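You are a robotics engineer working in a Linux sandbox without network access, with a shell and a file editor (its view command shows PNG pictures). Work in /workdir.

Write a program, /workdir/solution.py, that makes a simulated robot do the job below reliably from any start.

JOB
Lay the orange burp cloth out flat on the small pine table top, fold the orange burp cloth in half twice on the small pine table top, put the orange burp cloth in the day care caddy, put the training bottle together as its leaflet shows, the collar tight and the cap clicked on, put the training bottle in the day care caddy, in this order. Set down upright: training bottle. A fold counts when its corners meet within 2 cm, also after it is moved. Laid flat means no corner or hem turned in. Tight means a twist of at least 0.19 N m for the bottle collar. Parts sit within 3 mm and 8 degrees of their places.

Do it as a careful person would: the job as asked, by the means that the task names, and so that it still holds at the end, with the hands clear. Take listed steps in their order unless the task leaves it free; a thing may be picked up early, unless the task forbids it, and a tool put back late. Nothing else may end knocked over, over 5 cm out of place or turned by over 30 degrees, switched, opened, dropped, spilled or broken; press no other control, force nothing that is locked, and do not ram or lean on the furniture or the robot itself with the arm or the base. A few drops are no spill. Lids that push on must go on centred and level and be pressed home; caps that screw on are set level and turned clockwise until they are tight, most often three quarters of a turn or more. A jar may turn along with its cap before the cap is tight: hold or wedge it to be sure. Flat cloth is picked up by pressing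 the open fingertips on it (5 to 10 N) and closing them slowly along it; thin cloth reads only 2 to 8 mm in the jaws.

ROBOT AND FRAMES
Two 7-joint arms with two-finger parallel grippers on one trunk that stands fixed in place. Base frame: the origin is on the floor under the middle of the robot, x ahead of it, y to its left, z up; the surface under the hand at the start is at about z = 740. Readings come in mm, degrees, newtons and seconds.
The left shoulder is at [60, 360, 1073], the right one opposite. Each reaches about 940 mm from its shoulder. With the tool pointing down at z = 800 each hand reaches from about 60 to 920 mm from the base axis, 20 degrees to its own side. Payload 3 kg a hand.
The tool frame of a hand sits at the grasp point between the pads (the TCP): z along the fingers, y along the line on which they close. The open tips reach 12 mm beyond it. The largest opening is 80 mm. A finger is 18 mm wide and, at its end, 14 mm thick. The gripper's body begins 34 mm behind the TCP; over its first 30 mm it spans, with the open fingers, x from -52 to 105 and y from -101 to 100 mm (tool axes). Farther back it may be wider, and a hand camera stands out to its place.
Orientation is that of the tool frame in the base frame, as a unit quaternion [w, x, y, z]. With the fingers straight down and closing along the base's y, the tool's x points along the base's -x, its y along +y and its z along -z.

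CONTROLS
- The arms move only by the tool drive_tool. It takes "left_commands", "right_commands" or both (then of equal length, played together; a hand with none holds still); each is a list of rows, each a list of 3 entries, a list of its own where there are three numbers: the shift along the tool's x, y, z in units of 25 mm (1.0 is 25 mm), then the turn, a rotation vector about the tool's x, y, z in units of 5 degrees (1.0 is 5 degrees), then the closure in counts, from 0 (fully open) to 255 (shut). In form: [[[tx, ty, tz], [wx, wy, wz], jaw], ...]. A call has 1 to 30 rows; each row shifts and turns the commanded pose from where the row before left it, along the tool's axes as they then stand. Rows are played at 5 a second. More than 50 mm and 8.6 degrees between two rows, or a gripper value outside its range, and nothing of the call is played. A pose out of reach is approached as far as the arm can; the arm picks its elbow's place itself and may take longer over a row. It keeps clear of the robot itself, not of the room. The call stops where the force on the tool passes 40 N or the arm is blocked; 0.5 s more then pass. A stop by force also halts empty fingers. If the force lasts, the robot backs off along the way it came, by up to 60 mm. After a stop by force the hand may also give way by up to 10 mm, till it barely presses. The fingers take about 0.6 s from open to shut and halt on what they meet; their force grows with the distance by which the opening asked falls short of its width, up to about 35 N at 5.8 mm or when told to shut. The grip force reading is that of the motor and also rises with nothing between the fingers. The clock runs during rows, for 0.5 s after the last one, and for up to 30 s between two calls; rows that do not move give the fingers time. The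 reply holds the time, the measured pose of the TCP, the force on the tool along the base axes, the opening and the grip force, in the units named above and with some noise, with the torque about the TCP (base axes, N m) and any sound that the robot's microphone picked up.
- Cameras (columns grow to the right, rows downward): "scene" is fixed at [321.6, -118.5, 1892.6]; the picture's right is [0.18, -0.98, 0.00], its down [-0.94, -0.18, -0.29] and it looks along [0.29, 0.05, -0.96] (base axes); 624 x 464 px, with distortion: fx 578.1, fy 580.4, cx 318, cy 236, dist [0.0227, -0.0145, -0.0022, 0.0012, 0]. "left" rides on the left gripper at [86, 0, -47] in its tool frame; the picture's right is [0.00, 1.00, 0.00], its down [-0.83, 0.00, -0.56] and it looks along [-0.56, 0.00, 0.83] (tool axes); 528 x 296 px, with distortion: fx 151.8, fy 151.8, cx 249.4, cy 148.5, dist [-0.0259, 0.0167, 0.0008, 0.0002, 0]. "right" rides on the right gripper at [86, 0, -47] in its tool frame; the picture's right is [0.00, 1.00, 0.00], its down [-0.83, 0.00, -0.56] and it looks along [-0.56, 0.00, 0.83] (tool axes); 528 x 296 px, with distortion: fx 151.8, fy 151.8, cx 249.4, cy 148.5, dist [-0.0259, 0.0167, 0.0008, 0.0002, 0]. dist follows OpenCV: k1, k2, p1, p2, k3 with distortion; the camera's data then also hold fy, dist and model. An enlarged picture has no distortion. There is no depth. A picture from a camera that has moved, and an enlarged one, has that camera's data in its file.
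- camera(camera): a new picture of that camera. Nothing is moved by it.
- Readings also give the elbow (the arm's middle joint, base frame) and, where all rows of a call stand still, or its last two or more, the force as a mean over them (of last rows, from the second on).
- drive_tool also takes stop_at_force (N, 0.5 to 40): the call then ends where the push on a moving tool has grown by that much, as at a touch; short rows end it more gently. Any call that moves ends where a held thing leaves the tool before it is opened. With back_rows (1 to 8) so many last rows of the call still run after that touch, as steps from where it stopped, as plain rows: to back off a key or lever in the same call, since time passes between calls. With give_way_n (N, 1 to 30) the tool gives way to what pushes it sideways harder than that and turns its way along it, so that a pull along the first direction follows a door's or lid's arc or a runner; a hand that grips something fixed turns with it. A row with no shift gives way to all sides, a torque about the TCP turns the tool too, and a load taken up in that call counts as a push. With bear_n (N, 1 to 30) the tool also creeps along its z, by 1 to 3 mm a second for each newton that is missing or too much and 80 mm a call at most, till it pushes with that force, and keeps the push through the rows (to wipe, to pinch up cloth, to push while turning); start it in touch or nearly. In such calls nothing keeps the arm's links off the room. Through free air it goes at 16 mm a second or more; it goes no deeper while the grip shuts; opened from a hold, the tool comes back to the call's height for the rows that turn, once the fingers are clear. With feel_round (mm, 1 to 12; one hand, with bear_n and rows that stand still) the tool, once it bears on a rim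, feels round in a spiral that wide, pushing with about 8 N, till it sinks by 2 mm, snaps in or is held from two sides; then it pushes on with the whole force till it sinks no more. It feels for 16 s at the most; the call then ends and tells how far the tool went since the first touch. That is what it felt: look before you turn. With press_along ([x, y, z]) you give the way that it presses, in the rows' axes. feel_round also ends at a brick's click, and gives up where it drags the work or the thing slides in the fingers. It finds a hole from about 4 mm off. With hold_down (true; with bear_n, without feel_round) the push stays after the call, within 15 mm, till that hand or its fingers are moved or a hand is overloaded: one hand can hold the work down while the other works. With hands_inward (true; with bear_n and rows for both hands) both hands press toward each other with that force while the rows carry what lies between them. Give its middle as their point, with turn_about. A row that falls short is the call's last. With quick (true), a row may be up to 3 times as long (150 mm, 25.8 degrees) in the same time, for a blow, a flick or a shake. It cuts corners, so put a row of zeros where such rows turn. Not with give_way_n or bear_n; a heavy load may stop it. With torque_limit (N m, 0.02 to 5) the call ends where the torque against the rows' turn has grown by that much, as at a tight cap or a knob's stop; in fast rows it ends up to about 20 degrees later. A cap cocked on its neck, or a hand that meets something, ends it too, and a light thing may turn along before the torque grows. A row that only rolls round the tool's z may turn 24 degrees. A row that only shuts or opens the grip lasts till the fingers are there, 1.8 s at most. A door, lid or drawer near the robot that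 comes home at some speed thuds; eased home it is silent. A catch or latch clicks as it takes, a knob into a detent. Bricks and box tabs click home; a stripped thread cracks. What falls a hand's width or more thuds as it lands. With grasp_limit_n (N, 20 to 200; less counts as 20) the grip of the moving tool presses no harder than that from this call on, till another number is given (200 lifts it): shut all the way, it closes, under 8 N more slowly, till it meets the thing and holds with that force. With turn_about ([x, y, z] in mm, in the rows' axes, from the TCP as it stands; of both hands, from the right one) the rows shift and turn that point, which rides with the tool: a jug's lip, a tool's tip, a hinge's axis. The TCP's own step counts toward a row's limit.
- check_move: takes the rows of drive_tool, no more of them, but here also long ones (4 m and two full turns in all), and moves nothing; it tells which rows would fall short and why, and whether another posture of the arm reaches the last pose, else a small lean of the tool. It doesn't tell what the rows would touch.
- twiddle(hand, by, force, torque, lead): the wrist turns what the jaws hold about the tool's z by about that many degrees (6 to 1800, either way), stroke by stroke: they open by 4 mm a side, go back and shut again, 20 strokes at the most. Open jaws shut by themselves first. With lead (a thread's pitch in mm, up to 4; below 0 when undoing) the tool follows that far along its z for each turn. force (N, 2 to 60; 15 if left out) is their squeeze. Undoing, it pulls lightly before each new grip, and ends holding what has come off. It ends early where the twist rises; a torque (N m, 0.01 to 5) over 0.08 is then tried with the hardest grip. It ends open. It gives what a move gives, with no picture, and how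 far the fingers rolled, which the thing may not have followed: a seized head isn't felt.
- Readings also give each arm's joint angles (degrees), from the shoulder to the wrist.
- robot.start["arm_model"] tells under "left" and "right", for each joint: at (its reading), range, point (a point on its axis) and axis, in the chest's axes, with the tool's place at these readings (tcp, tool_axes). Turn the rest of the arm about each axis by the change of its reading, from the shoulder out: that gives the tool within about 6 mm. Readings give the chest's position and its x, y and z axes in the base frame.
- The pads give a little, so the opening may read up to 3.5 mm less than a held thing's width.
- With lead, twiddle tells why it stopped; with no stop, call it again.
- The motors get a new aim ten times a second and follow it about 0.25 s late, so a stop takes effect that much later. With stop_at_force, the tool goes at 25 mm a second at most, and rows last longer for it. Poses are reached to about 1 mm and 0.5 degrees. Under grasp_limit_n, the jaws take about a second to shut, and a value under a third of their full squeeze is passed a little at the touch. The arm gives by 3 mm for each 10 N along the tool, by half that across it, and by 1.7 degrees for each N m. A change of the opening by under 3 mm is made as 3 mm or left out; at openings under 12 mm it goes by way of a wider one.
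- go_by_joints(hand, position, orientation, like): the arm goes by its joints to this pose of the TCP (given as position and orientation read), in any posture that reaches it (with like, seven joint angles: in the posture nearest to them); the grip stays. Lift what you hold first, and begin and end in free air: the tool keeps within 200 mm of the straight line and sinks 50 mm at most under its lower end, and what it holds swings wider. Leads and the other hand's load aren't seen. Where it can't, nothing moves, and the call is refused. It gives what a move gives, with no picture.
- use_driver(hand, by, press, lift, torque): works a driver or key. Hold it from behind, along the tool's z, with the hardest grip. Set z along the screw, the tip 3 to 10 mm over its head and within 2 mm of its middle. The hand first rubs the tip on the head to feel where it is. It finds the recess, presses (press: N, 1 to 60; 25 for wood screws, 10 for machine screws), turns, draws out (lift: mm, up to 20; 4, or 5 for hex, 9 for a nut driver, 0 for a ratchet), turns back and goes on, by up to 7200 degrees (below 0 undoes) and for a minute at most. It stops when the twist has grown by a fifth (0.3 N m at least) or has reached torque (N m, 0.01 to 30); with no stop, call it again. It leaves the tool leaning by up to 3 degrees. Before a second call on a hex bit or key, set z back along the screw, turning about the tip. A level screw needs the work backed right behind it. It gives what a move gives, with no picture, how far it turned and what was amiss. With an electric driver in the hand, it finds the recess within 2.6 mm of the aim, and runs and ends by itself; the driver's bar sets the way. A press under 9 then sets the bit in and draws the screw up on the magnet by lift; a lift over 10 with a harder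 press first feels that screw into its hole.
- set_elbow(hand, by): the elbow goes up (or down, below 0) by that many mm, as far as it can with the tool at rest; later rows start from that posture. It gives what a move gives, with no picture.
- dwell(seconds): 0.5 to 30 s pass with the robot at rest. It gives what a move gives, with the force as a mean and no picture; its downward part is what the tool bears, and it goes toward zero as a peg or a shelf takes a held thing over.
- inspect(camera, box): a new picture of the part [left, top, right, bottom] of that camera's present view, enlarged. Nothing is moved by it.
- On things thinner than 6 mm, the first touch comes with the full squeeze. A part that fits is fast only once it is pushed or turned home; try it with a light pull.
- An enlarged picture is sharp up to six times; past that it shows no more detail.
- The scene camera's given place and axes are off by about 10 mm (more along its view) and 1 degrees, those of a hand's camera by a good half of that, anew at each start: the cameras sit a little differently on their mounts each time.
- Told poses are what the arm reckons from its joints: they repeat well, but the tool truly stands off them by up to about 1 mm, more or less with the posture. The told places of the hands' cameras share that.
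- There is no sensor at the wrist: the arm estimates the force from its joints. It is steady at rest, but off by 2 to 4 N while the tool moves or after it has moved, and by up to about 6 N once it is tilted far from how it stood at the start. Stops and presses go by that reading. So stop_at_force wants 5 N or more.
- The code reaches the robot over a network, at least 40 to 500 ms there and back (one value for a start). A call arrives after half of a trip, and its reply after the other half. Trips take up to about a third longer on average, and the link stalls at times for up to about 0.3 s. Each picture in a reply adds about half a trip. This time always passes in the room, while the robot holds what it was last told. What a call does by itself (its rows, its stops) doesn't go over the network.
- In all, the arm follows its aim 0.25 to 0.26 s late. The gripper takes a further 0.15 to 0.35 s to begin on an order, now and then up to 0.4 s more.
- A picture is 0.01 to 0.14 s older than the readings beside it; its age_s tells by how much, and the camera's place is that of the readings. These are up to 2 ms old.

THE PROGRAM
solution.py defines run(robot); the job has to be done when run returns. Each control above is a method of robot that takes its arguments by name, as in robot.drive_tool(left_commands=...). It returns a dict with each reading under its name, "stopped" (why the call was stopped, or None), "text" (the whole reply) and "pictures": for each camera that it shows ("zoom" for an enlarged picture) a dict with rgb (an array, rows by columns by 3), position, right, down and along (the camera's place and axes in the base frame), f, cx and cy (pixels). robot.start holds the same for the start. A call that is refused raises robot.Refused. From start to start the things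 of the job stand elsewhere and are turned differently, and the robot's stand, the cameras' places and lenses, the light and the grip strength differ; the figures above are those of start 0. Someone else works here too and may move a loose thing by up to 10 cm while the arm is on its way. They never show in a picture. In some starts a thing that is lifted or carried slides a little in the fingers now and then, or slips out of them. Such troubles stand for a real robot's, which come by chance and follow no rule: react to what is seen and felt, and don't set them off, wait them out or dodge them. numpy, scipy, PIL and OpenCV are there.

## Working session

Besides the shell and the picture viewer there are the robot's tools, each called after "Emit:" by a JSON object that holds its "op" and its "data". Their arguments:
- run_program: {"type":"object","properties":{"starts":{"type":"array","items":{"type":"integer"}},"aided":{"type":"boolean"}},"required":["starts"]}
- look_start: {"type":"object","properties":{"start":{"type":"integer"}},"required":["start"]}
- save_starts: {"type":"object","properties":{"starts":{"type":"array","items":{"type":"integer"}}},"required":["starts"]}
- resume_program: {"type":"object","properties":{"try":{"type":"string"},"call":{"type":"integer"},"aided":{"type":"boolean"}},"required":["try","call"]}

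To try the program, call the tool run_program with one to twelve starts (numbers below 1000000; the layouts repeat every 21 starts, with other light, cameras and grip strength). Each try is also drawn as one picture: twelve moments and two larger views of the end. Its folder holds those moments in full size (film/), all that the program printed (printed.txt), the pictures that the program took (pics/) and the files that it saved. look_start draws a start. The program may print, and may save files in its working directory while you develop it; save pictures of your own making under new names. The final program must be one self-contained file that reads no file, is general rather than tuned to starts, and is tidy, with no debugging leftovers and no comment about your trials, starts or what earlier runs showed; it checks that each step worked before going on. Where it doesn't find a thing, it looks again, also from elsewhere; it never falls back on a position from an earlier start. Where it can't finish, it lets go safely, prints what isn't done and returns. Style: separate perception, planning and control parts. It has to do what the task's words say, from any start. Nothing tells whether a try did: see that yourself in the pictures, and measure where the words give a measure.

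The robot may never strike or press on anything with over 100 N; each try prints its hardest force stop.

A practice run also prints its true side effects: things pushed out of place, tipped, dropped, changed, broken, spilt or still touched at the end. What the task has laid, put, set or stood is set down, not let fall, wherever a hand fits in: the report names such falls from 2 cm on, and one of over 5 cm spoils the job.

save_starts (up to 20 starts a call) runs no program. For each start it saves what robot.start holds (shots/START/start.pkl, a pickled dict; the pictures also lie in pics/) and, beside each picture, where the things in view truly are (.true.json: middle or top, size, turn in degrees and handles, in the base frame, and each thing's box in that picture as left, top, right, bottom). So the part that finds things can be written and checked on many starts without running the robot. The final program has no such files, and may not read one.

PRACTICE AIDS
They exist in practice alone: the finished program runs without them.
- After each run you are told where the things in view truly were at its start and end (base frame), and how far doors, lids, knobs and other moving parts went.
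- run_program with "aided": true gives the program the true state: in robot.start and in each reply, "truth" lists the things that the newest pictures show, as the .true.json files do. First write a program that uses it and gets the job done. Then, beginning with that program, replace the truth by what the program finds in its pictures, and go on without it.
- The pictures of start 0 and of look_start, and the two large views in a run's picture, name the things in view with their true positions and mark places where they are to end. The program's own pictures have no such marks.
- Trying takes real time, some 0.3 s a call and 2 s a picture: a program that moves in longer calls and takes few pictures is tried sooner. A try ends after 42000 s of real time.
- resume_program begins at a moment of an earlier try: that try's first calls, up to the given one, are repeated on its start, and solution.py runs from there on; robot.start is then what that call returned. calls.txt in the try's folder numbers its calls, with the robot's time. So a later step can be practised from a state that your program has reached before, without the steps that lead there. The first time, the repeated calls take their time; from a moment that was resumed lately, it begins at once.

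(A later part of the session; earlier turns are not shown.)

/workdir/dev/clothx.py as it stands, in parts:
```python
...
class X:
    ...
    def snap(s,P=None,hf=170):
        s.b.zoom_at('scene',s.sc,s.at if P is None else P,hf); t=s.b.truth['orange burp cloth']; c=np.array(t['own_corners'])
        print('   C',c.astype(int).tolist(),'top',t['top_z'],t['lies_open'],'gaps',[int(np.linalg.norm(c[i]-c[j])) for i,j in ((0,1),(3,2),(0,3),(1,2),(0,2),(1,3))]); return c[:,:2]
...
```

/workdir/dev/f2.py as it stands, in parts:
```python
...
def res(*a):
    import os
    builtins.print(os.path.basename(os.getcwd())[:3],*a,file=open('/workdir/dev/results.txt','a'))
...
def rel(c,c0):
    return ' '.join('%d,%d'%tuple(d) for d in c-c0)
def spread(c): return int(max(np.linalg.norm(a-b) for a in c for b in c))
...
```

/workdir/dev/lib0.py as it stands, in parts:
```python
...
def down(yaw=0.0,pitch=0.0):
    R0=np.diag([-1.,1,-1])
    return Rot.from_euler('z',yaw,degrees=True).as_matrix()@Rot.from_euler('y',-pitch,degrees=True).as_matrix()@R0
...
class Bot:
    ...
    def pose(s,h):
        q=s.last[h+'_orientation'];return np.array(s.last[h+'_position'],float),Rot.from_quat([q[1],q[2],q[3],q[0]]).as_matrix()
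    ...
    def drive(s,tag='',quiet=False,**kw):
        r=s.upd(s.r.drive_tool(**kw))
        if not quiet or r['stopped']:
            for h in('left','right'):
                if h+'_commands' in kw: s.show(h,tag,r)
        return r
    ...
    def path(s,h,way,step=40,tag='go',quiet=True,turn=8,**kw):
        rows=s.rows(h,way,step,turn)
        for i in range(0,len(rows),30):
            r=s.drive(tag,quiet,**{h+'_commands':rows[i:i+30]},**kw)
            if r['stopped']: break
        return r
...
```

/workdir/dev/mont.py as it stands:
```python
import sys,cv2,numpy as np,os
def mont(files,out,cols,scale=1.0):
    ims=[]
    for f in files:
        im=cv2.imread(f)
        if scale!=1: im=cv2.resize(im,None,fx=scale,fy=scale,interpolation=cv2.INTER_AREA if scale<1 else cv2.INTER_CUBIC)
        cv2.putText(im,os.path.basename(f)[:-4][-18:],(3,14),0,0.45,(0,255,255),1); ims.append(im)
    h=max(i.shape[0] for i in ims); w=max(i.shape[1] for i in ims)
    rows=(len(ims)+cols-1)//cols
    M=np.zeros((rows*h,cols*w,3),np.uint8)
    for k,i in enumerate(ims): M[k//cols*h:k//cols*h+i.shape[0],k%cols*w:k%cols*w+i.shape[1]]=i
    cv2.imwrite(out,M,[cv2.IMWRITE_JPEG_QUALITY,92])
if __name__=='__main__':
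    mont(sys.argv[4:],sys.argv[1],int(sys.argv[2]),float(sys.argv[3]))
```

```bash
cd /workdir; cat solution.py; echo ------; cat dev/lib0.py; echo ------; cat dev/clothx.py; echo -----; cat dev/f2.py; echo ----; cat dev/show.sh; cat dev/queue.json
```

```text
import sys; sys.path.insert(0,'/workdir/dev')
from f2 import *
def run(robot):
    x=X(robot); b=x.b; h='right'; c=x.snap(); b.jaw={'left':255,'right':0}
    def C(tag,**k):
        x.snap(**k); C=np.array(b.truth['orange burp cloth']['own_corners']); res(tag,spread(C),C.round().astype(int).tolist(),'top',b.truth['orange burp cloth']['top_z']); return C
    K=np.array(b.truth['orange burp cloth']['corners'])[:,:2]; res(K.tolist()); K=K[np.argsort(K[:,1])]; rm=K[2:].mean(0)
    R=down(-90)
    b.go(h,[rm[0],rm[1]+25,850],R); b.go(h,[rm[0],rm[1]+25,775],R,15); b.go(h,[rm[0],rm[1]+25,755],R,5)
    for y in (-20,-80,-90,-100,-110,-120):
        b.go(h,[rm[0],y,755],R,6); C(y,P=[630,y-80,760],hf=100)
    b.rel(h,[0,25,10],6); b.rel(h,[0,0,120]); C('final',P=[630,-200,760],hf=100)
------
import numpy as np, cv2, time, pickle
from scipy.spatial.transform import Rotation as Rot
np.set_printoptions(precision=2,suppress=True,linewidth=200)
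def down(yaw=0.0,pitch=0.0):
    R0=np.diag([-1.,1,-1])
    return Rot.from_euler('z',yaw,degrees=True).as_matrix()@Rot.from_euler('y',-pitch,degrees=True).as_matrix()@R0
def jaw(w): return float(np.clip(255*(1-w/80.0),0,255))
def project(pic,P):
    P=np.atleast_2d(P)-pic['position']
    x=P@pic['right'];y=P@pic['down'];z=P@pic['along']
    x=x/z;y=y/z
    if 'dist' in pic:
        k1,k2,p1,p2,k3=pic['dist'];r=x*x+y*y;g=1+k1*r+k2*r*r+k3*r**3
        x,y=x*g+2*p1*x*y+p2*(r+2*x*x),y*g+p1*(r+2*y*y)+2*p2*x*y
    return np.stack([pic['f']*x+pic['cx'],pic.get('fy',pic['f'])*y+pic['cy']],1)
class Bot:
    def __init__(s,robot):
        s.r=robot;s.last=dict(robot.start);s.jaw={h:(0 if s.last[h+'_width']>79 else 255) for h in('left','right')};s.truth={};s.upd(robot.start);s.t0=time.time()
    def upd(s,r):
        s.last.update(r)
        for t in r.get('truth',[]) or []: s.truth[t['name']]=t
        return r
    def pose(s,h):
        q=s.last[h+'_orientation'];return np.array(s.last[h+'_position'],float),Rot.from_quat([q[1],q[2],q[3],q[0]]).as_matrix()
    def rows(s,h,way,step=40,turn=8,n=None):
        p,R=s.pose(h);rows=[]
        for P,Q in way:
            P=p if P is None else np.array(P,float);Q=R if Q is None else Q
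            w=Rot.from_matrix(R.T@Q).as_rotvec()
            k=n or max(1,int(np.ceil(np.linalg.norm(P-p)/step)),int(np.ceil(np.degrees(np.linalg.norm(w))/turn)))
            d=(P-p)/k;dR=Rot.from_rotvec(w/k).as_matrix()
            for i in range(k):
                rows.append([(R.T@d/25).tolist(),(np.degrees(w/k)/5).tolist(),s.jaw[h]]);R=R@dR
            p=P
        return rows
    def drive(s,tag='',quiet=False,**kw):
        r=s.upd(s.r.drive_tool(**kw))
        if not quiet or r['stopped']:
            for h in('left','right'):
                if h+'_commands' in kw: s.show(h,tag,r)
        return r
    def show(s,h,tag,r):
        extra=[l for l in r['text'].split('\n') if not l.startswith(('left_','right_','time','chest','left joints','right joints'))]
        print(f"[{r.get('time')} /{time.time()-s.t0:.0f}] {tag} {h} p={r[h+'_position']} F={r[h+'_force']} T={r[h+'_ft_torque']} w={r[h+'_width']} g={r[h+'_grasp_force']} {extra or ''}",flush=True)
    def go(s,h,P=None,Q=None,step=40,tag='go',quiet=True,turn=8,**kw):
        return s.path(h,[(P,Q)],step,tag,quiet,turn,**kw)
    def path(s,h,way,step=40,tag='go',quiet=True,turn=8,**kw):
        rows=s.rows(h,way,step,turn)
        for i in range(0,len(rows),30):
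            r=s.drive(tag,quiet,**{h+'_commands':rows[i:i+30]},**kw)
            if r['stopped']: break
        return r
    def rel(s,h,d,step=40,**kw): return s.go(h,s.pose(h)[0]+np.array(d,float),None,step,**kw)
    def grip(s,h,w,n=2,**kw):
        s.jaw[h]=jaw(w);return s.drive('grip',**{h+'_commands':[[[0,0,0],[0,0,0],s.jaw[h]]]*n},**kw)
    def both(s,L,R,step=40,tag='both',quiet=True,**kw):
        for (a,b) in zip(L,R):
            n=max(len(s.rows('left',[a],step)),len(s.rows('right',[b],step)))
            l=s.rows('left',[a],n=n);r=s.rows('right',[b],n=n)
            for i in range(0,n,30):
                o=s.drive(tag,quiet,left_commands=l[i:i+30],right_commands=r[i:i+30],**kw)
                if o['stopped']: return o
        return o
    def cam(s,c):
        r=s.upd(s.r.camera(camera=c));return r['pictures'][c]
    def zoom(s,c,box):
        r=s.upd(s.r.inspect(camera=c,box=[int(round(b)) for b in box]));return r['pictures']['zoom']
    def zoom_at(s,c,pic,P,half):
        u,v=project(pic,P)[0];z=(np.array(P)-pic['position'])@pic['along'];H,W=pic['rgb'].shape[:2]
        hv=pic['f']*half/z;hu=hv*W/H
        return s.zoom(c,[max(0,u-hu),max(0,v-hv),min(W,u+hu),min(H,v+hv)])
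    def tell(s,*names):
        for n in names:
            t=s.truth.get(n);print('   TRUTH',{k:v for k,v in t.items() if k not in('box','corners')} if t else (n,None),flush=True)
    def cloth(s):
        t=s.truth['orange burp cloth'];c=np.array(t['own_corners'])
        print('   CLOTH',c.astype(int).tolist(),'top',t['top_z'],'open',t['lies_open'],'sides',np.linalg.norm(c-np.roll(c,-1,0),axis=1).round(),'diag',np.linalg.norm(c[:2]-c[2:],axis=1).round(),{k:v for k,v in t.items() if k not in('own_corners','corners','top_z','lies_open','name','centre','box')},flush=True);return c
def unit(v): v=np.array(v,float);return v/np.linalg.norm(v)
def _multi(s,ways,jaws=None,tag='multi',quiet=True,**kw):
    """ways: hand -> list of (P,R), one per row"""
    rows={}
    for h,way in ways.items():
        p,R=s.pose(h);out=[]
        for i,(P,Q) in enumerate(way):
            P=p if P is None else np.array(P,float);Q=R if Q is None else Q
            if jaws is not None: s.jaw[h]=jaw(jaws[i])
            out.append([(R.T@(P-p)/25).tolist(),(np.degrees(Rot.from_matrix(R.T@Q).as_rotvec())/5).tolist(),s.jaw[h]]);p,R=P,Q
        rows[h]=out
    n=len(out)
    for i in range(0,n,30):
        r=s.drive(tag,quiet,**{h+'_commands':v[i:i+30] for h,v in rows.items()},**kw)
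        if r['stopped']: break
    return r
Bot.multi=_multi
import builtins
_log=None
def print(*a,flush=True,**k):
    global _log
    if _log is None: _log=open('log.txt','a')
    builtins.print(*a,file=_log,flush=True)
def _show(s,h,tag,r):
    extra=[l[:70] for l in r['text'].split('\n') if not l.startswith(('left_','right_','time','chest','left joints','right joints','stops so far'))]
    print(f"[{r.get('time')}/{time.time()-s.t0:.0f}] {tag} {h} {r[h+'_position']} F={r[h+'_force']} w={r[h+'_width']} g={r[h+'_grasp_force']} {extra or ''}")
Bot.show=_show
def _touch(s,hs,z0,extra=2.5):
    for h in hs:
        s.go(h,[*s.pose(h)[0][:2],z0],None,15)
        s.drive('touch',**{h+'_commands':[[[0,0,1.5/25],[0,0,0],s.jaw[h]]]*16},stop_at_force=5)
    s.drive('press',**{h+'_commands':[[[0,0,extra/25],[0,0,0],s.jaw[h]]]+[[[0,0,0],[0,0,0],s.jaw[h]]]*2 for h in hs})
Bot.touch=_touch
def _pinch(s,hs,W,z0=760,extra=2.5,dw=8):
    s.touch(hs,z0,extra)
    ws=list(np.arange(W-dw,9,-dw))+[0]
    for w in ws:
        for h in hs: s.jaw[h]=jaw(w)
        s.drive('shut%d'%w,quiet=w>0,**{h+'_commands':[[[0,0,0],[0,0,0],s.jaw[h]]] for h in hs})
Bot.pinch=_pinch
def _pinch2(s,hs,W,F=7,dw=4,z0=760):
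    for h in hs:
        s.go(h,[*s.pose(h)[0][:2],z0],None,10)
        s.drive('touch',**{h+'_commands':[[[0,0,1.5/25],[0,0,0],s.jaw[h]]]*20},stop_at_force=5)
    s.multi({h:[(None,None)]*3 for h in hs},bear_n=F,quiet=False)
    ws=list(np.arange(W-dw,5,-dw))+[0]
    for k in range(3):
        r=s.multi({h:[(None,None)]*len(ws) for h in hs},ws,quiet=False,bear_n=F)
        if not r['stopped']: break
        w=max(s.last[h+'_width'] for h in hs); ws=[x for x in ws if x<w-3] or [0]
Bot.pinch2=_pinch2
SH={'left':np.array([60,360,1073.]),'right':np.array([60,-360,1073.])}
def stretch(h,P,R):
    z=R[:,2];w=np.array(P)-207*z-SH[h];r=w-(w@z)*z
    return np.linalg.norm(w-88*unit(r))
def lean(h,Ps,R,lim=703):
    far=max(Ps,key=lambda P:stretch(h,P,R)); r=unit([*(np.array(far)-SH[h])[:2],0]); ax=np.cross(r,[0,0,1])
    for a in range(0,26):
        Q=Rot.from_rotvec(np.radians(a)*ax).as_matrix()@R
        if all(stretch(h,P,Q)<lim for P in Ps): break
    print('lean',a); return Q
def _drag(s,moves,z0=765,up=120,F=5):
    """moves: hand->(from,to,yaw)"""
    hs=list(moves)
    for h in hs: s.jaw[h]=255
    for z in (900,790): s.many({h:([*moves[h][0],z],down(moves[h][2])) for h in hs})
    s.touch(hs,z0,1.5)
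    p={h:s.pose(h)[0] for h in hs}; n=int(max(3,max(np.linalg.norm(moves[h][1]-p[h][:2]) for h in hs)/6))
    s.multi({h:[(p[h]+(np.array([*moves[h][1],p[h][2]])-p[h])*(i+1)/n,None) for i in range(n)] for h in hs},quiet=False,bear_n=F)
    s.many({h:(s.pose(h)[0]+[0,0,up],None) for h in hs})
def _many(s,goal,step=40,**kw):
    if len(goal)==2: return s.both([goal['left']],[goal['right']],step,**kw)
    for h,(P,Q) in goal.items(): return s.go(h,P,Q,step,**kw)
Bot.drag=_drag;Bot.many=_many
def lay(top,dirn,L,z1,brush=60,n=16,run=1.15):
    """from hanging: list of points; top = TCP at which the hem just touches"""
    d=np.array([*dirn,0.]);top=np.array(top,float);H=top[2]-z1
    W=[top+[0,0,12]+d*0]+[top+[0,0,12]+(d*brush-[0,0,24])*(i+1)/5 for i in range(5)]
    a=W[-1]; H=a[2]-z1
    return W+[a+(d*H*run-np.array([0,0,H]))*(i+1)/n for i in range(n)]
def _pinch3(s,hs,W,F=12,w1=34,up=1.5,dw=9,z0=762):
    for h in hs:
        s.go(h,[*s.pose(h)[0][:2],z0],None,10)
        s.drive('touch',quiet=True,**{h+'_commands':[[[0,0,1.5/25],[0,0,0],s.jaw[h]]]*20},stop_at_force=5)
    s.multi({h:[(None,None)]*3 for h in hs},bear_n=F,quiet=False)
    ws=list(np.linspace(W,w1,int(round((W-w1)/dw))+1)[1:])
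    for k in range(3):
        r=s.multi({h:[(None,None)]*len(ws) for h in hs},ws,quiet=False,bear_n=F)
        if not r['stopped']: break
        w=max(s.last[h+'_width'] for h in hs); ws=[x for x in ws if x<w-3]
        if not ws: break
    z={h:s.pose(h)[0][2] for h in hs}
    for k in range(8):
        need={h:(0.6*F if k==0 else z[h]+up-s.pose(h)[0][2]) for h in hs}
        need={h:d for h,d in need.items() if d>0.4}
        if not need: break
        s.drive('ease',**{h+'_commands':[[[0,0,-d/25],[0,0,0],s.jaw[h]]] for h,d in need.items()})
    for k in range(3):
        r=s.multi({h:[(None,None)]*2 for h in hs},[0,0],quiet=False)
        if not r['stopped']: break
Bot.pinch3=_pinch3
def tip(R,d,deg):
    """lean the hand forward along horizontal d (fingers trail)"""
    return Rot.from_rotvec(np.radians(deg)*np.cross([0,0,1],[*d,0])).as_matrix()@R
------
from lib0 import *
class X:
    def __init__(s,robot,at=(610,-60,790)):
        s.b=Bot(robot); s.sc=s.b.cam('scene'); s.at=at
    def snap(s,P=None,hf=170):
        s.b.zoom_at('scene',s.sc,s.at if P is None else P,hf); t=s.b.truth['orange burp cloth']; c=np.array(t['own_corners'])
        print('   C',c.astype(int).tolist(),'top',t['top_z'],t['lies_open'],'gaps',[int(np.linalg.norm(c[i]-c[j])) for i,j in ((0,1),(3,2),(0,3),(1,2),(0,2),(1,3))]); return c[:,:2]
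    def fold1(s,c,W=42,side=45,bias=4,F=7,z1=764,wipe=30):
        b=s.b
        u=unit(c[1]-c[0]+c[2]-c[3]); v=np.array([-u[1],u[0]]); yaw=np.degrees(np.arctan2(u[1],u[0]))
        P={'right':(c[1]+c[0])/2+side*v-bias*u,'left':(c[2]+c[3])/2-side*v-bias*u}; Y={'right':yaw-90,'left':yaw+90}
        b.jaw={'left':jaw(W),'right':jaw(W)}
        for z in (900,775): b.both([([*P['left'],z],down(Y['left']))],[([*P['right'],z],down(Y['right']))],step=25)
        b.pinch2(['left','right'],W,F=F,dw=6)
        p0={h:b.pose(h)[0] for h in P}; L=136-W/2
        b.many({h:(p0[h]+[0,0,L+15],None) for h in P},14)
        way={h:lay(p0[h]+[*(-100*u),L],u,L,z1) for h in P}
        b.many({h:(way[h][0]+[0,0,5],None) for h in P},20)
        b.multi({h:[(q,down(Y[h])) for q in way[h]] for h in P},quiet=False)
        b.multi({h:[(None,None)]*1 for h in P},[14])
        b.many({h:(b.pose(h)[0]+[*(wipe*u),8],None) for h in P},6)
        b.many({h:(b.pose(h)[0]+[0,0,150],None) for h in P},30); return s.snap()
    def fold2(s,c,W=78,dx=75,F=12,bias=0,z1=768,**kw):
        b=s.b; h='right'
        v=unit(c[2]+c[3]-c[0]-c[1]); u=np.array([v[1],-v[0]]); yaw=np.degrees(np.arctan2(u[1],u[0]))
        P=c.mean(0)+dx*u-bias*v; b.jaw[h]=jaw(W)
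        for z in (900,785): b.go(h,[*P,z],down(yaw),25)
        b.pinch3([h],W,F=F,**kw); s.snap([*P,760],55)
        p0=b.pose(h)[0]; L=186-24
        b.go(h,p0+[0,0,L*.4],None,12,quiet=False); s.snap()
        b.go(h,p0+[0,0,L+25],None,12,quiet=False); s.snap()
        way=lay(p0+[*(-130*v),L+10],v,L,z1,run=1.1)
        b.go(h,way[0]+[0,0,5],None,20)
        for a,z in ((0,12),(12,22)):
            b.multi({h:[(q,down(yaw)) for q in way[a:z]]}); s.snap()
        b.grip(h,20,n=1,quiet=True); b.rel(h,[*(40*v),12],6); b.rel(h,[0,0,150],30); c=s.snap()
        s.snap([*c.mean(0),745],70); return c
-----
from clothx import *
import json
def pop():
    q=json.load(open('/workdir/dev/queue.json')); json.dump(q[1:],open('/workdir/dev/queue.json','w')); return q[0]
def res(*a):
    import os
    builtins.print(os.path.basename(os.getcwd())[:3],*a,file=open('/workdir/dev/results.txt','a'))
def gather(b,h,W,F,w1,dw=9,z0=764):
    b.go(h,[*b.pose(h)[0][:2],z0],None,10)
    b.drive('touch',quiet=True,**{h+'_commands':[[[0,0,1.5/25],[0,0,0],b.jaw[h]]]*20},stop_at_force=5)
    b.multi({h:[(None,None)]*3},bear_n=F,quiet=False)
    ws=list(np.linspace(W,w1,int(round((W-w1)/dw))+1)[1:])
    for k in range(3):
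        r=b.multi({h:[(None,None)]*len(ws)},ws,quiet=False,bear_n=F)
        if not r['stopped']: break
        ws=[x for x in ws if x<b.last[h+'_width']-3]
        if not ws: break
def ease(b,h,F,up):
    z=b.pose(h)[0][2]
    for k in range(8):
        d=0.6*F+up if k==0 else z+up-b.pose(h)[0][2]
        if d<0.5: break
        b.drive('ease',quiet=True,**{h+'_commands':[[[0,0,-d/25],[0,0,0],b.jaw[h]]]})
def shut(b,h,w0,dw=12):
    ws=list(np.arange(w0-dw,5,-dw))+[0,0]
    for k in range(3):
        r=b.multi({h:[(None,None)]*len(ws)},ws,quiet=False)
        if not r['stopped']: break
        ws=[0,0]
def rel(c,c0):
    return ' '.join('%d,%d'%tuple(d) for d in c-c0)
def spread(c): return int(max(np.linalg.norm(a-b) for a in c for b in c))
def run(robot):
    o=dict(dx=70,W=78,F=12,w1=36,up=10,bias=0,path=[(-150,185),(-150,165),(-100,140),(50,35),(100,15)],regrip=0); o.update(e:=pop())
    x=X(robot); b=x.b; h='right'; c=c0=x.snap(); b.jaw={'left':255,'right':255}
    v=unit(c[2]+c[3]-c[0]-c[1]); u=np.array([v[1],-v[0]]); yaw=np.degrees(np.arctan2(u[1],u[0]))
    P=c.mean(0)+o['dx']*u-o['bias']*v; b.jaw[h]=jaw(o['W'])
    for z in (850,785): b.go(h,[*P,z],down(yaw),25)
    gather(b,h,o['W'],o['F'],o['w1']); ease(b,h,o['F'],o['up'])
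    res(e); c=x.snap([*P,760],80); res('  gather',rel(c,c0))
    w=o['w1']
    if o['regrip']:
        b.grip(h,o['regrip'],n=1,quiet=True); c=x.snap([*P,760],80); res('  opened',rel(c,c0)); w=o['regrip']
    shut(b,h,w); c=x.snap([*P,760],80); res('  shut',b.last[h+'_width'],rel(c,c0))
    p0=np.array([*P,753])
    b.go(h,p0+[0,0,195],None,12,quiet=False); c=x.snap(hf=150); C=np.array(b.truth['orange burp cloth']['own_corners']); res('  hang',b.last[h+'_width'],(C-C.mean(0)).round().astype(int).tolist(),C.mean(0).round())
    last=(0,195)
    for p in o['path']:
        n=int(max(2,np.hypot(p[0]-last[0],p[1]-last[1])/12))
        b.multi({h:[(p0+[*((q:=np.array(last)+(np.array(p)-last)*(i+1)/n)[0]*v),q[1]],down(yaw)) for i in range(n)]}); last=p
    b.grip(h,20,n=1,quiet=True); b.rel(h,[*(40*v),12],6); b.rel(h,[0,0,150],30); c=x.snap([*(P+[0,30]),750],130)
    res('  final',spread(c),rel(c,c.mean(0)))
def C3(x,tag,**k):
    x.snap(**k); t=x.b.truth['orange burp cloth']; C=np.array(t['own_corners']); res(tag,spread(C),C.round().astype(int).tolist(),'top',t['top_z']); return C[:,:2]
def sweep(b,p0,d,pts,step=12):
    for s,z in pts: b.many({h:(p0[h]+[*(s*d),z],None) for h in p0},step)
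def foldH1(x,c,bias=0,W=48,side=18,F=11,sg=-1):
    b=x.b; v=unit(c[2]+c[3]-c[0]-c[1]); u=np.array([v[1],-v[0]]); yaw=np.degrees(np.arctan2(u[1],u[0])); d=sg*v
    P={'left':(c[0]+c[3])/2+side*u-bias*d,'right':(c[1]+c[2])/2-side*u-bias*d}
    b.jaw={h:jaw(W) for h in P}
    b.go('left',[*(P['left']+[0,300]),950],down(yaw)); b.go('right',[*P['right'],900],down(yaw))
    for z in (900,775): b.many({h:([*P[h],z],down(yaw)) for h in P},25); res('elbows',b.last['left_elbow'],b.last['right_elbow'],b.last['stopped'])
    b.pinch2(['left','right'],W,F=F,dw=8)
    p0={h:b.pose(h)[0]*[1,1,0]+[0,0,753] for h in P}
    sweep(b,p0,d,[(0,215)],16); C3(x,'  hang1')
    sweep(b,p0,d,[(-130,215)],25); sweep(b,p0,d,[(-130,190),(-90,168),(75,35),(110,11)])
    b.multi({h:[(None,None)] for h in P},[14])
    b.many({h:(b.pose(h)[0]+[*(30*d),8],None) for h in P},6)
    b.many({h:(b.pose(h)[0]+[0,0,150],None) for h in P},30)
    b.go('left',[620,300,1200],down(90))
    return C3(x,'  fold1')
def foldH2(x,c,dy=93,W=78,F=12,w1=36,up=10,bias=0,sg1=-1,sg=1):
    b=x.b; h='right'; u=unit(c[1]+c[2]-c[0]-c[3]); v=np.array([-u[1],u[0]]); yaw=np.degrees(np.arctan2(u[1],u[0]))-90; d=sg*u
    P=c.mean(0)+dy*sg1*v-bias*d; b.jaw[h]=jaw(W)
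    for z in (850,785): b.go(h,[*P,z],down(yaw),25)
    gather(b,h,W,F,w1); ease(b,h,F,up); res('  gather',rel(x.snap([*P,760],90),c))
    shut(b,h,w1); res('  shut',b.last[h+'_width'],rel(x.snap([*P,760],90),c))
    p0={h:np.array([*P,753])}
    sweep(b,p0,d,[(0,170)]); C3(x,'  hang2',hf=140)
    sweep(b,p0,d,[(-100,170)],25); sweep(b,p0,d,[(-100,140),(-65,120),(45,40),(80,18)])
    b.grip(h,20,n=1,quiet=True); b.rel(h,[*(40*d),12],6); b.rel(h,[0,0,150],30)
    return C3(x,'  fold2',hf=140)
def run2(robot):
    o=dict(dx=70,bias=0,stages=[(50,26,0)],up=0,lay=1); o.update(e:=pop()); res(e)
    x=X(robot); b=x.b; h='right'; c=x.snap(); b.jaw={'left':255,'right':255}
    v=unit(c[2]+c[3]-c[0]-c[1]); u=np.array([v[1],-v[0]]); yaw=np.degrees(np.arctan2(u[1],u[0])); M=np.array([u,v]).T
    P=c.mean(0)+o['dx']*u+o['bias']*v; b.jaw[h]=jaw(o['stages'][0][0])
    def loc(c): return ((c-b.pose(h)[0][:2])@M).round().astype(int).tolist()
    for z in (850,785): b.go(h,[*P,z],down(yaw),25)
    for k,(W,F,w1) in enumerate(o['stages']):
        if k: b.grip(h,W,n=1,quiet=True)
        gather(b,h,W,F,w1,dw=o.get('dw',8),z0=764 if k==0 else b.pose(h)[0][2])
        if k+1<len(o['stages']): ease(b,h,F,6)
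        res('  stage',b.last[h+'_width'],loc(x.snap([*P,760],80)),b.truth['orange burp cloth']['top_z'])
    if w1>0: ease(b,h,F,o['up']); b.grip(h,0,n=3)
    p0={h:np.array([*P,753])}
    b.rel(h,[0,0,25],8); sweep(b,p0,v,[(0,215)],14); x.snap(); C=np.array(b.truth['orange burp cloth']['own_corners'])
    res('  hang',b.last[h+'_width'],np.c_[np.array(loc(C[:,:2]))[:,0],b.pose(h)[0][2]-C[:,2]].round().astype(int).tolist())
    if o['lay']:
        sweep(b,p0,v,[(-140,215)],25); sweep(b,p0,v,[(-140,180),(-100,160),(60,35),(90,15)])
        b.grip(h,20,n=1,quiet=True); b.rel(h,[*(40*v),12],6); b.rel(h,[0,0,150],30); c=x.snap([*(P+[0,30]),750],130)
        res('  final',spread(c),rel(c,c.mean(0)))
def run3(robot):
    o=dict(dx=68,bias=0,F=24,w1=0,up=0,push=128,pull=30,dw=8,carry=1); o.update(e:=pop()); res(e)
    x=X(robot); b=x.b; h='right'; c=x.snap(); b.jaw={'left':255,'right':255}
    def C(tag,**k):
        x.snap(**k); C=np.array(b.truth['orange burp cloth']['own_corners']); res('  ',tag,spread(C),(C-b.pose(h)[0]*[1,1,0]-[0,0,741]).round().astype(int).tolist(),b.truth['orange burp cloth']['top_z'],b.last['right_width']); return C
    v=unit(c[2]+c[3]-c[0]-c[1]); u=np.array([v[1],-v[0]]); yaw=np.degrees(np.arctan2(u[1],u[0]))
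    P=c.mean(0)+o['dx']*u+o['bias']*v; b.jaw[h]=jaw(78)
    for z in (850,785): b.go(h,[*P,z],down(yaw),25)
    b.go(h,[*P,770],None,8); b.go(h,[*P,764],None,8)
    gather(b,h,78,o['F'],o['w1'],dw=o['dw']); ease(b,h,o['F'],o['up']+1); b.grip(h,0,n=2)
    R=down(0); X0=P[0]; wall=-290
    b.rel(h,[0,0,25],8); b.go(h,[*P,965],R,14); b.go(h,[X0,wall+45,965],R,25)
    for y,z in ((45,930),(80,905),(235,790),(250,768)): b.go(h,[X0,wall+y,z],R,12)
    C('laid',P=[X0,-170,760],hf=110)
    b.go(h,[X0,wall+o['push'],767],R,6); C('wall',P=[X0,-170,760],hf=110)
    y=wall+o['push']+o['pull']; b.go(h,[X0,y,767],R,6)
    b.grip(h,24,n=1,quiet=True); b.rel(h,[0,20,15],5); b.go(h,[X0,y,900],R,30); C('table',P=[X0,-170,760],hf=110)
    if not o['carry']: return
    K=np.array(b.truth['orange burp cloth']['corners'])[:,:2]; K=K[np.argsort(K[:,1])]; rm=K[2:].mean(0); res('   ridge',rm-[X0,y])
    P=np.array([X0,rm[1]-10]); b.jaw[h]=jaw(60); b.go(h,[*P,790],R,25); b.go(h,[*P,758],None,5); b.grip(h,0,n=3)
    b.go(h,[*P,800],None,8); b.go(h,[*(P-[0,40]),940],None,12); b.go(h,[*(P-[0,40]),1020],None,15)
    R=down(-90); y=-400; wall=454
    b.go(h,[500,y,1020],R,20,turn=6)
    for X_,z in ((45,945),(80,915),(228,795),(245,776)): b.go(h,[wall+X_,y,z],R,12)
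    C('laid',P=[620,y,790],hf=150)
    b.go(h,[wall+o['push'],y,775],R,6); C('wall',P=[620,y,790],hf=150)
    b.rel(h,[o['pull'],0,0],6)
    b.grip(h,24,n=1,quiet=True); b.rel(h,[20,0,15],5); b.rel(h,[0,0,150],30); b.cam('right'); C('final',P=[620,y,770],hf=150)
----
#!/bin/bash
# usage: show.sh cols scale [glob]
cd /workdir; R=$(ls -d runs/* | tail -1); echo $R; cut -c1-${W:-190} $R/log.txt | tail -${N:-60}
python3 dev/mont.py view/a.jpg ${1:-4} ${2:-0.7} $(ls $R/pics/${3:-*zoom}.png | tail -${M:-16})
[]
```

Emit:
{"op": "resume_program", "data": {"try": "033_start15", "call": 117, "aided": true}}

```text
start 15: the program ran to its end; ended at 204 s after 20 calls; force stops 0; side effects: none; picture: runs/050_start15/film.png
truly, at the start (base frame, mm): orange burp cloth middle [606.0, -102.0, 751.0], its own corners [[505.0, -196.0, 741.0], [737.0, -275.0, 746.0], [709.0, -6.0, 741.0], [475.0, 71.0, 742.0]], 59% lying open; small pine table top top [760.0, -82.0, 740.0], turned 90.0 degrees; day caddy top [620.0, -395.0, 744.0], turned -90.0 degrees; training bottle middle [621.0, 231.0, 789.0], turned 8.0 degrees; name band middle [774.0, 111.0, 749.0], turned 20.0 degrees; handle ring middle [487.0, 285.0, 757.0], turned -90.0 degrees; air vent middle [473.0, 146.0, 751.0], turned 128.0 degrees; bottle nipple middle [608.0, 148.0, 758.0], turned 151.0 degrees; bottle collar middle [636.0, 323.0, 752.0], turned -114.0 degrees; travel cap middle [807.0, 231.0, 761.0], turned -62.0 degrees; day care caddy middle [620.0, -395.0, 770.0], turned -90.0 degrees; lemon bar middle [550.0, 483.0, 754.0], turned -89.0 degrees; chocolate chip blondie middle [660.0, 483.0, 754.0], turned -93.0 degrees; small baking sheet middle [605.0, 520.0, 746.0], turned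 -90.0 degrees; fudge brownie middle [550.0, 558.0, 754.0], turned -87.0 degrees; raspberry bar middle [660.0, 558.0, 754.0], turned -91.0 degrees
truly, at the end (base frame, mm): orange burp cloth middle [627.0, -197.0, 744.0], its own corners [[560.0, -278.0, 746.0], [559.0, -278.0, 741.0], [580.0, -289.0, 741.0], [569.0, -289.0, 743.0]], 27% lying open; small pine table top top [760.0, -82.0, 740.0], turned 90.0 degrees; training bottle middle [621.0, 231.0, 789.0], turned 8.0 degrees; name band middle [776.0, 112.0, 749.0], turned 19.0 degrees; handle ring middle [487.0, 285.0, 757.0], turned -90.0 degrees; air vent middle [473.0, 146.0, 751.0], turned 128.0 degrees; bottle nipple middle [608.0, 148.0, 758.0], turned 151.0 degrees; bottle collar middle [636.0, 323.0, 752.0], turned -114.0 degrees; travel cap middle [807.0, 231.0, 761.0], turned -62.0 degrees; day care caddy middle [620.0, -395.0, 770.0], turned -90.0 degrees; bottle leaflet middle [960.0, -11.0, 873.0], turned -90.0 degrees
```

```bash
cd /workdir; tail -12 dev/results.txt; dev/show.sh 4 0.6
```

```text
050 [[557.0, 40.0], [570.0, -143.0], [710.0, -137.0], [693.0, 48.0]]
050 -20 35 [[559, -194, 743], [557, -195, 741], [581, -221, 741], [569, -211, 741]] top 759.0
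050 -80 35 [[559, -255, 743], [557, -255, 741], [581, -281, 741], [569, -271, 741]] top 758.0
050 -90 33 [[559, -264, 743], [557, -264, 741], [580, -289, 741], [569, -280, 741]] top 757.0
050 -100 27 [[559, -272, 745], [558, -272, 741], [580, -289, 741], [569, -288, 742]] top 758.0
050 -110 23 [[559, -277, 746], [558, -278, 741], [579, -289, 741], [569, -289, 743]] top 762.0
050 -120 23 [[560, -278, 746], [559, -279, 741], [580, -289, 741], [569, -289, 743]] top 769.0
050 final 23 [[560, -278, 746], [559, -278, 741], [580, -289, 741], [569, -289, 743]] top 757.0
runs/050_start15
   C [[561, -127, 743], [558, -127, 741], [582, -153, 741], [570, -143, 741]] top 757.0 0.27 gaps [3, 15, 18, 35, 33, 20]
   C [[559, -194, 743], [557, -195, 741], [581, -221, 741], [569, -211, 741]] top 759.0 0.27 gaps [3, 15, 19, 35, 34, 20]
   C [[559, -255, 743], [557, -255, 741], [581, -281, 741], [569, -271, 741]] top 758.0 0.27 gaps [2, 15, 18, 35, 34, 20]
   C [[559, -264, 743], [557, -264, 741], [580, -289, 741], [569, -280, 741]] top 757.0 0.27 gaps [2, 14, 18, 33, 32, 20]
   C [[559, -272, 745], [558, -272, 741], [580, -289, 741], [569, -288, 742]] top 758.0 0.26 gaps [4, 11, 19, 27, 27, 19]
   C [[559, -277, 746], [558, -278, 741], [579, -289, 741], [569, -289, 743]] top 762.0 0.25 gaps [5, 10, 15, 23, 23, 15]
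   C [[560, -278, 746], [559, -279, 741], [580, -289, 741], [569, -289, 743]] top 769.0 0.24 gaps [5, 11, 14, 23, 23, 14]
   C [[560, -278, 746], [559, -278, 741], [580, -289, 741], [569, -289, 743]] top 757.0 0.27 gaps [5, 11, 14, 23, 23, 15]
```

View /workdir/view/a.jpg

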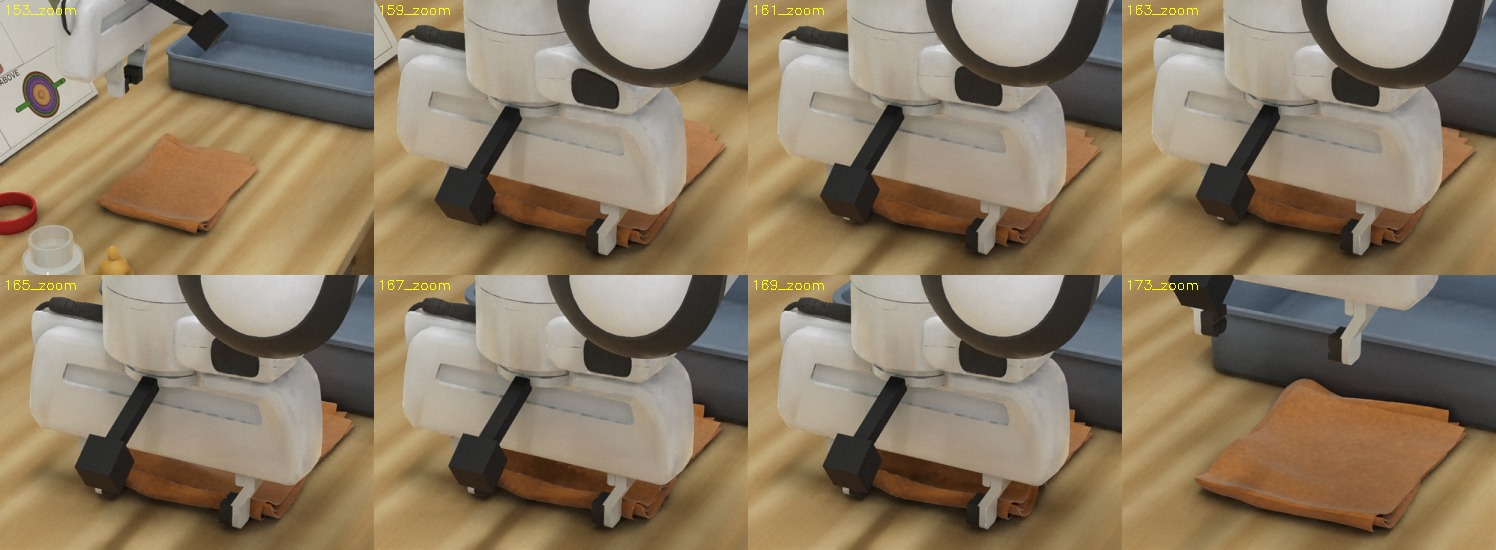

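```bash
cd /workdir; cat >> dev/f2.py <<'E'
def turn(b,h,P,Q,y0,deg,F=5,W=78,step=8):
    b.jaw[h]=jaw(W)
    b.go(h,[*P,max(820,b.pose(h)[0][2])],down(y0),30); b.go(h,[*P,790],None,25); b.go(h,[*P,766],None,10)
    b.drive('touch',quiet=True,**{h+'_commands':[[[0,0,1.5/25],[0,0,0],b.jaw[h]]]*20},stop_at_force=5)
    b.multi({h:[(None,None)]*2},bear_n=F,quiet=False)
    p=b.pose(h)[0]; n=int(max(np.linalg.norm(np.array(Q)-P)/step,abs(deg)/4.5,2))
    b.multi({h:[(p+(np.array([*Q,p[2]])-p)*(i+1)/n,down(y0+deg*(i+1)/n)) for i in range(n)]},bear_n=F,quiet=False)
    b.rel(h,[0,0,10],5); b.rel(h,[0,0,90],30)
def run4(robot):
    x=X(robot); b=x.b; h='right'; x.snap(); b.jaw={'left':255,'right':0}; wall=-290
    def C(tag,**k):
        x.snap(**k); C=np.array(b.truth['orange burp cloth']['own_corners']); res(tag,spread(C),C.round().astype(int).tolist(),'top',b.truth['orange burp cloth']['top_z']); return C
    def box(): return np.array(b.truth['orange burp cloth']['corners'])[:,:2]
    turn(b,h,box().mean(0),[620,wall+110],-135,86)
    b.go(h,[560,-400,1000],down(-90)); c=C('turned',P=[630,-180,750],hf=120); K=box(); res(K.tolist())
    X0=c[:,0].max()-65; Y0=K[:,1].max()+25
    b.go(h,[X0,Y0,860],down(-90)); b.go(h,[X0,Y0,775],None,20); b.go(h,[X0,Y0,754],None,5)
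    for d in (165,155,148,142,136):
        b.go(h,[X0,wall+d,754],None,5); C(d,P=[660,-230,750],hf=100)
    b.rel(h,[0,20,8],6); b.rel(h,[0,0,100]); b.go(h,[560,-400,1000],down(-90)); C('lateral',P=[630,-210,750],hf=110)
    K=box(); turn(b,h,K.mean(0)+[0,0],[620,wall+135],-90,-90)
    b.go(h,[560,-400,1000],down(-90)); c=C('turned',P=[630,-180,750],hf=120); K=box(); res(K.tolist())
    X0=K[:,0].mean(); Y0=K[:,1].max()+25
    b.go(h,[X0,Y0,860],down(-90)); b.go(h,[X0,Y0,775],None,20); b.go(h,[X0,Y0,754],None,5)
    for d in (205,195,185,175):
        b.go(h,[X0,wall+d,754],None,5); C(d,P=[630,-230,750],hf=100)
    b.rel(h,[0,20,8],6); b.rel(h,[0,0,100]); b.go(h,[560,-400,1000],down(-90)); C('final',P=[630,-210,750],hf=110)
E
cat > solution.py <<'E'
import sys; sys.path.insert(0,'/workdir/dev')
from f2 import run4 as run
E
ls runs/050_start15
```

```text
calls.txt
film
film.png
log.txt
pics
printed.txt
solution.py
```

Emit:
{"op": "resume_program", "data": {"try": "033_start15", "call": 117, "aided": true}}

```text
start 15: the program ran to its end; ended at 269 s after 55 calls; force stops 0; side effects: none; picture: runs/051_start15/film.png
truly, at the start (base frame, mm): orange burp cloth middle [606.0, -102.0, 751.0], its own corners [[505.0, -196.0, 741.0], [737.0, -275.0, 746.0], [709.0, -6.0, 741.0], [475.0, 71.0, 742.0]], 59% lying open; small pine table top top [760.0, -82.0, 740.0], turned 90.0 degrees; day caddy top [620.0, -395.0, 744.0], turned -90.0 degrees; training bottle middle [621.0, 231.0, 789.0], turned 8.0 degrees; name band middle [774.0, 111.0, 749.0], turned 20.0 degrees; handle ring middle [487.0, 285.0, 757.0], turned -90.0 degrees; air vent middle [473.0, 146.0, 751.0], turned 128.0 degrees; bottle nipple middle [608.0, 148.0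, 758.0], turned 151.0 degrees; bottle collar middle [636.0, 323.0, 752.0], turned -114.0 degrees; travel cap middle [807.0, 231.0, 761.0], turned -62.0 degrees; day care caddy middle [620.0, -395.0, 770.0], turned -90.0 degrees; lemon bar middle [550.0, 483.0, 754.0], turned -89.0 degrees; chocolate chip blondie middle [660.0, 483.0, 754.0], turned -93.0 degrees; small baking sheet middle [605.0, 520.0, 746.0], turned -90.0 degrees; fudge brownie middle [550.0, 558.0, 754.0], turned -87.0 degrees; raspberry bar middle [660.0, 558.0, 754.0], turned -91.0 degrees
truly, at the end (base frame, mm): orange burp cloth middle [635.0, -196.0, 744.0], its own corners [[583.0, -286.0, 748.0], [582.0, -287.0, 743.0], [606.0, -289.0, 741.0], [598.0, -286.0, 751.0]], 27% lying open; small pine table top top [760.0, -82.0, 740.0], turned 90.0 degrees; day caddy top [620.0, -395.0, 744.0], turned -90.0 degrees; training bottle middle [621.0, 231.0, 789.0], turned 8.0 degrees; name band middle [776.0, 112.0, 749.0], turned 19.0 degrees; handle ring middle [487.0, 285.0, 757.0], turned -90.0 degrees; air vent middle [473.0, 146.0, 751.0], turned 128.0 degrees; bottle nipple middle [608.0, 148.0, 758.0], turned 151.0 degrees; bottle collar middle [636.0, 323.0, 752.0], turned -114.0 degrees; travel cap middle [807.0, 231.0, 761.0], turned -62.0 degrees; day care caddy middle [620.0, -395.0, 770.0], turned -90.0 degrees
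```

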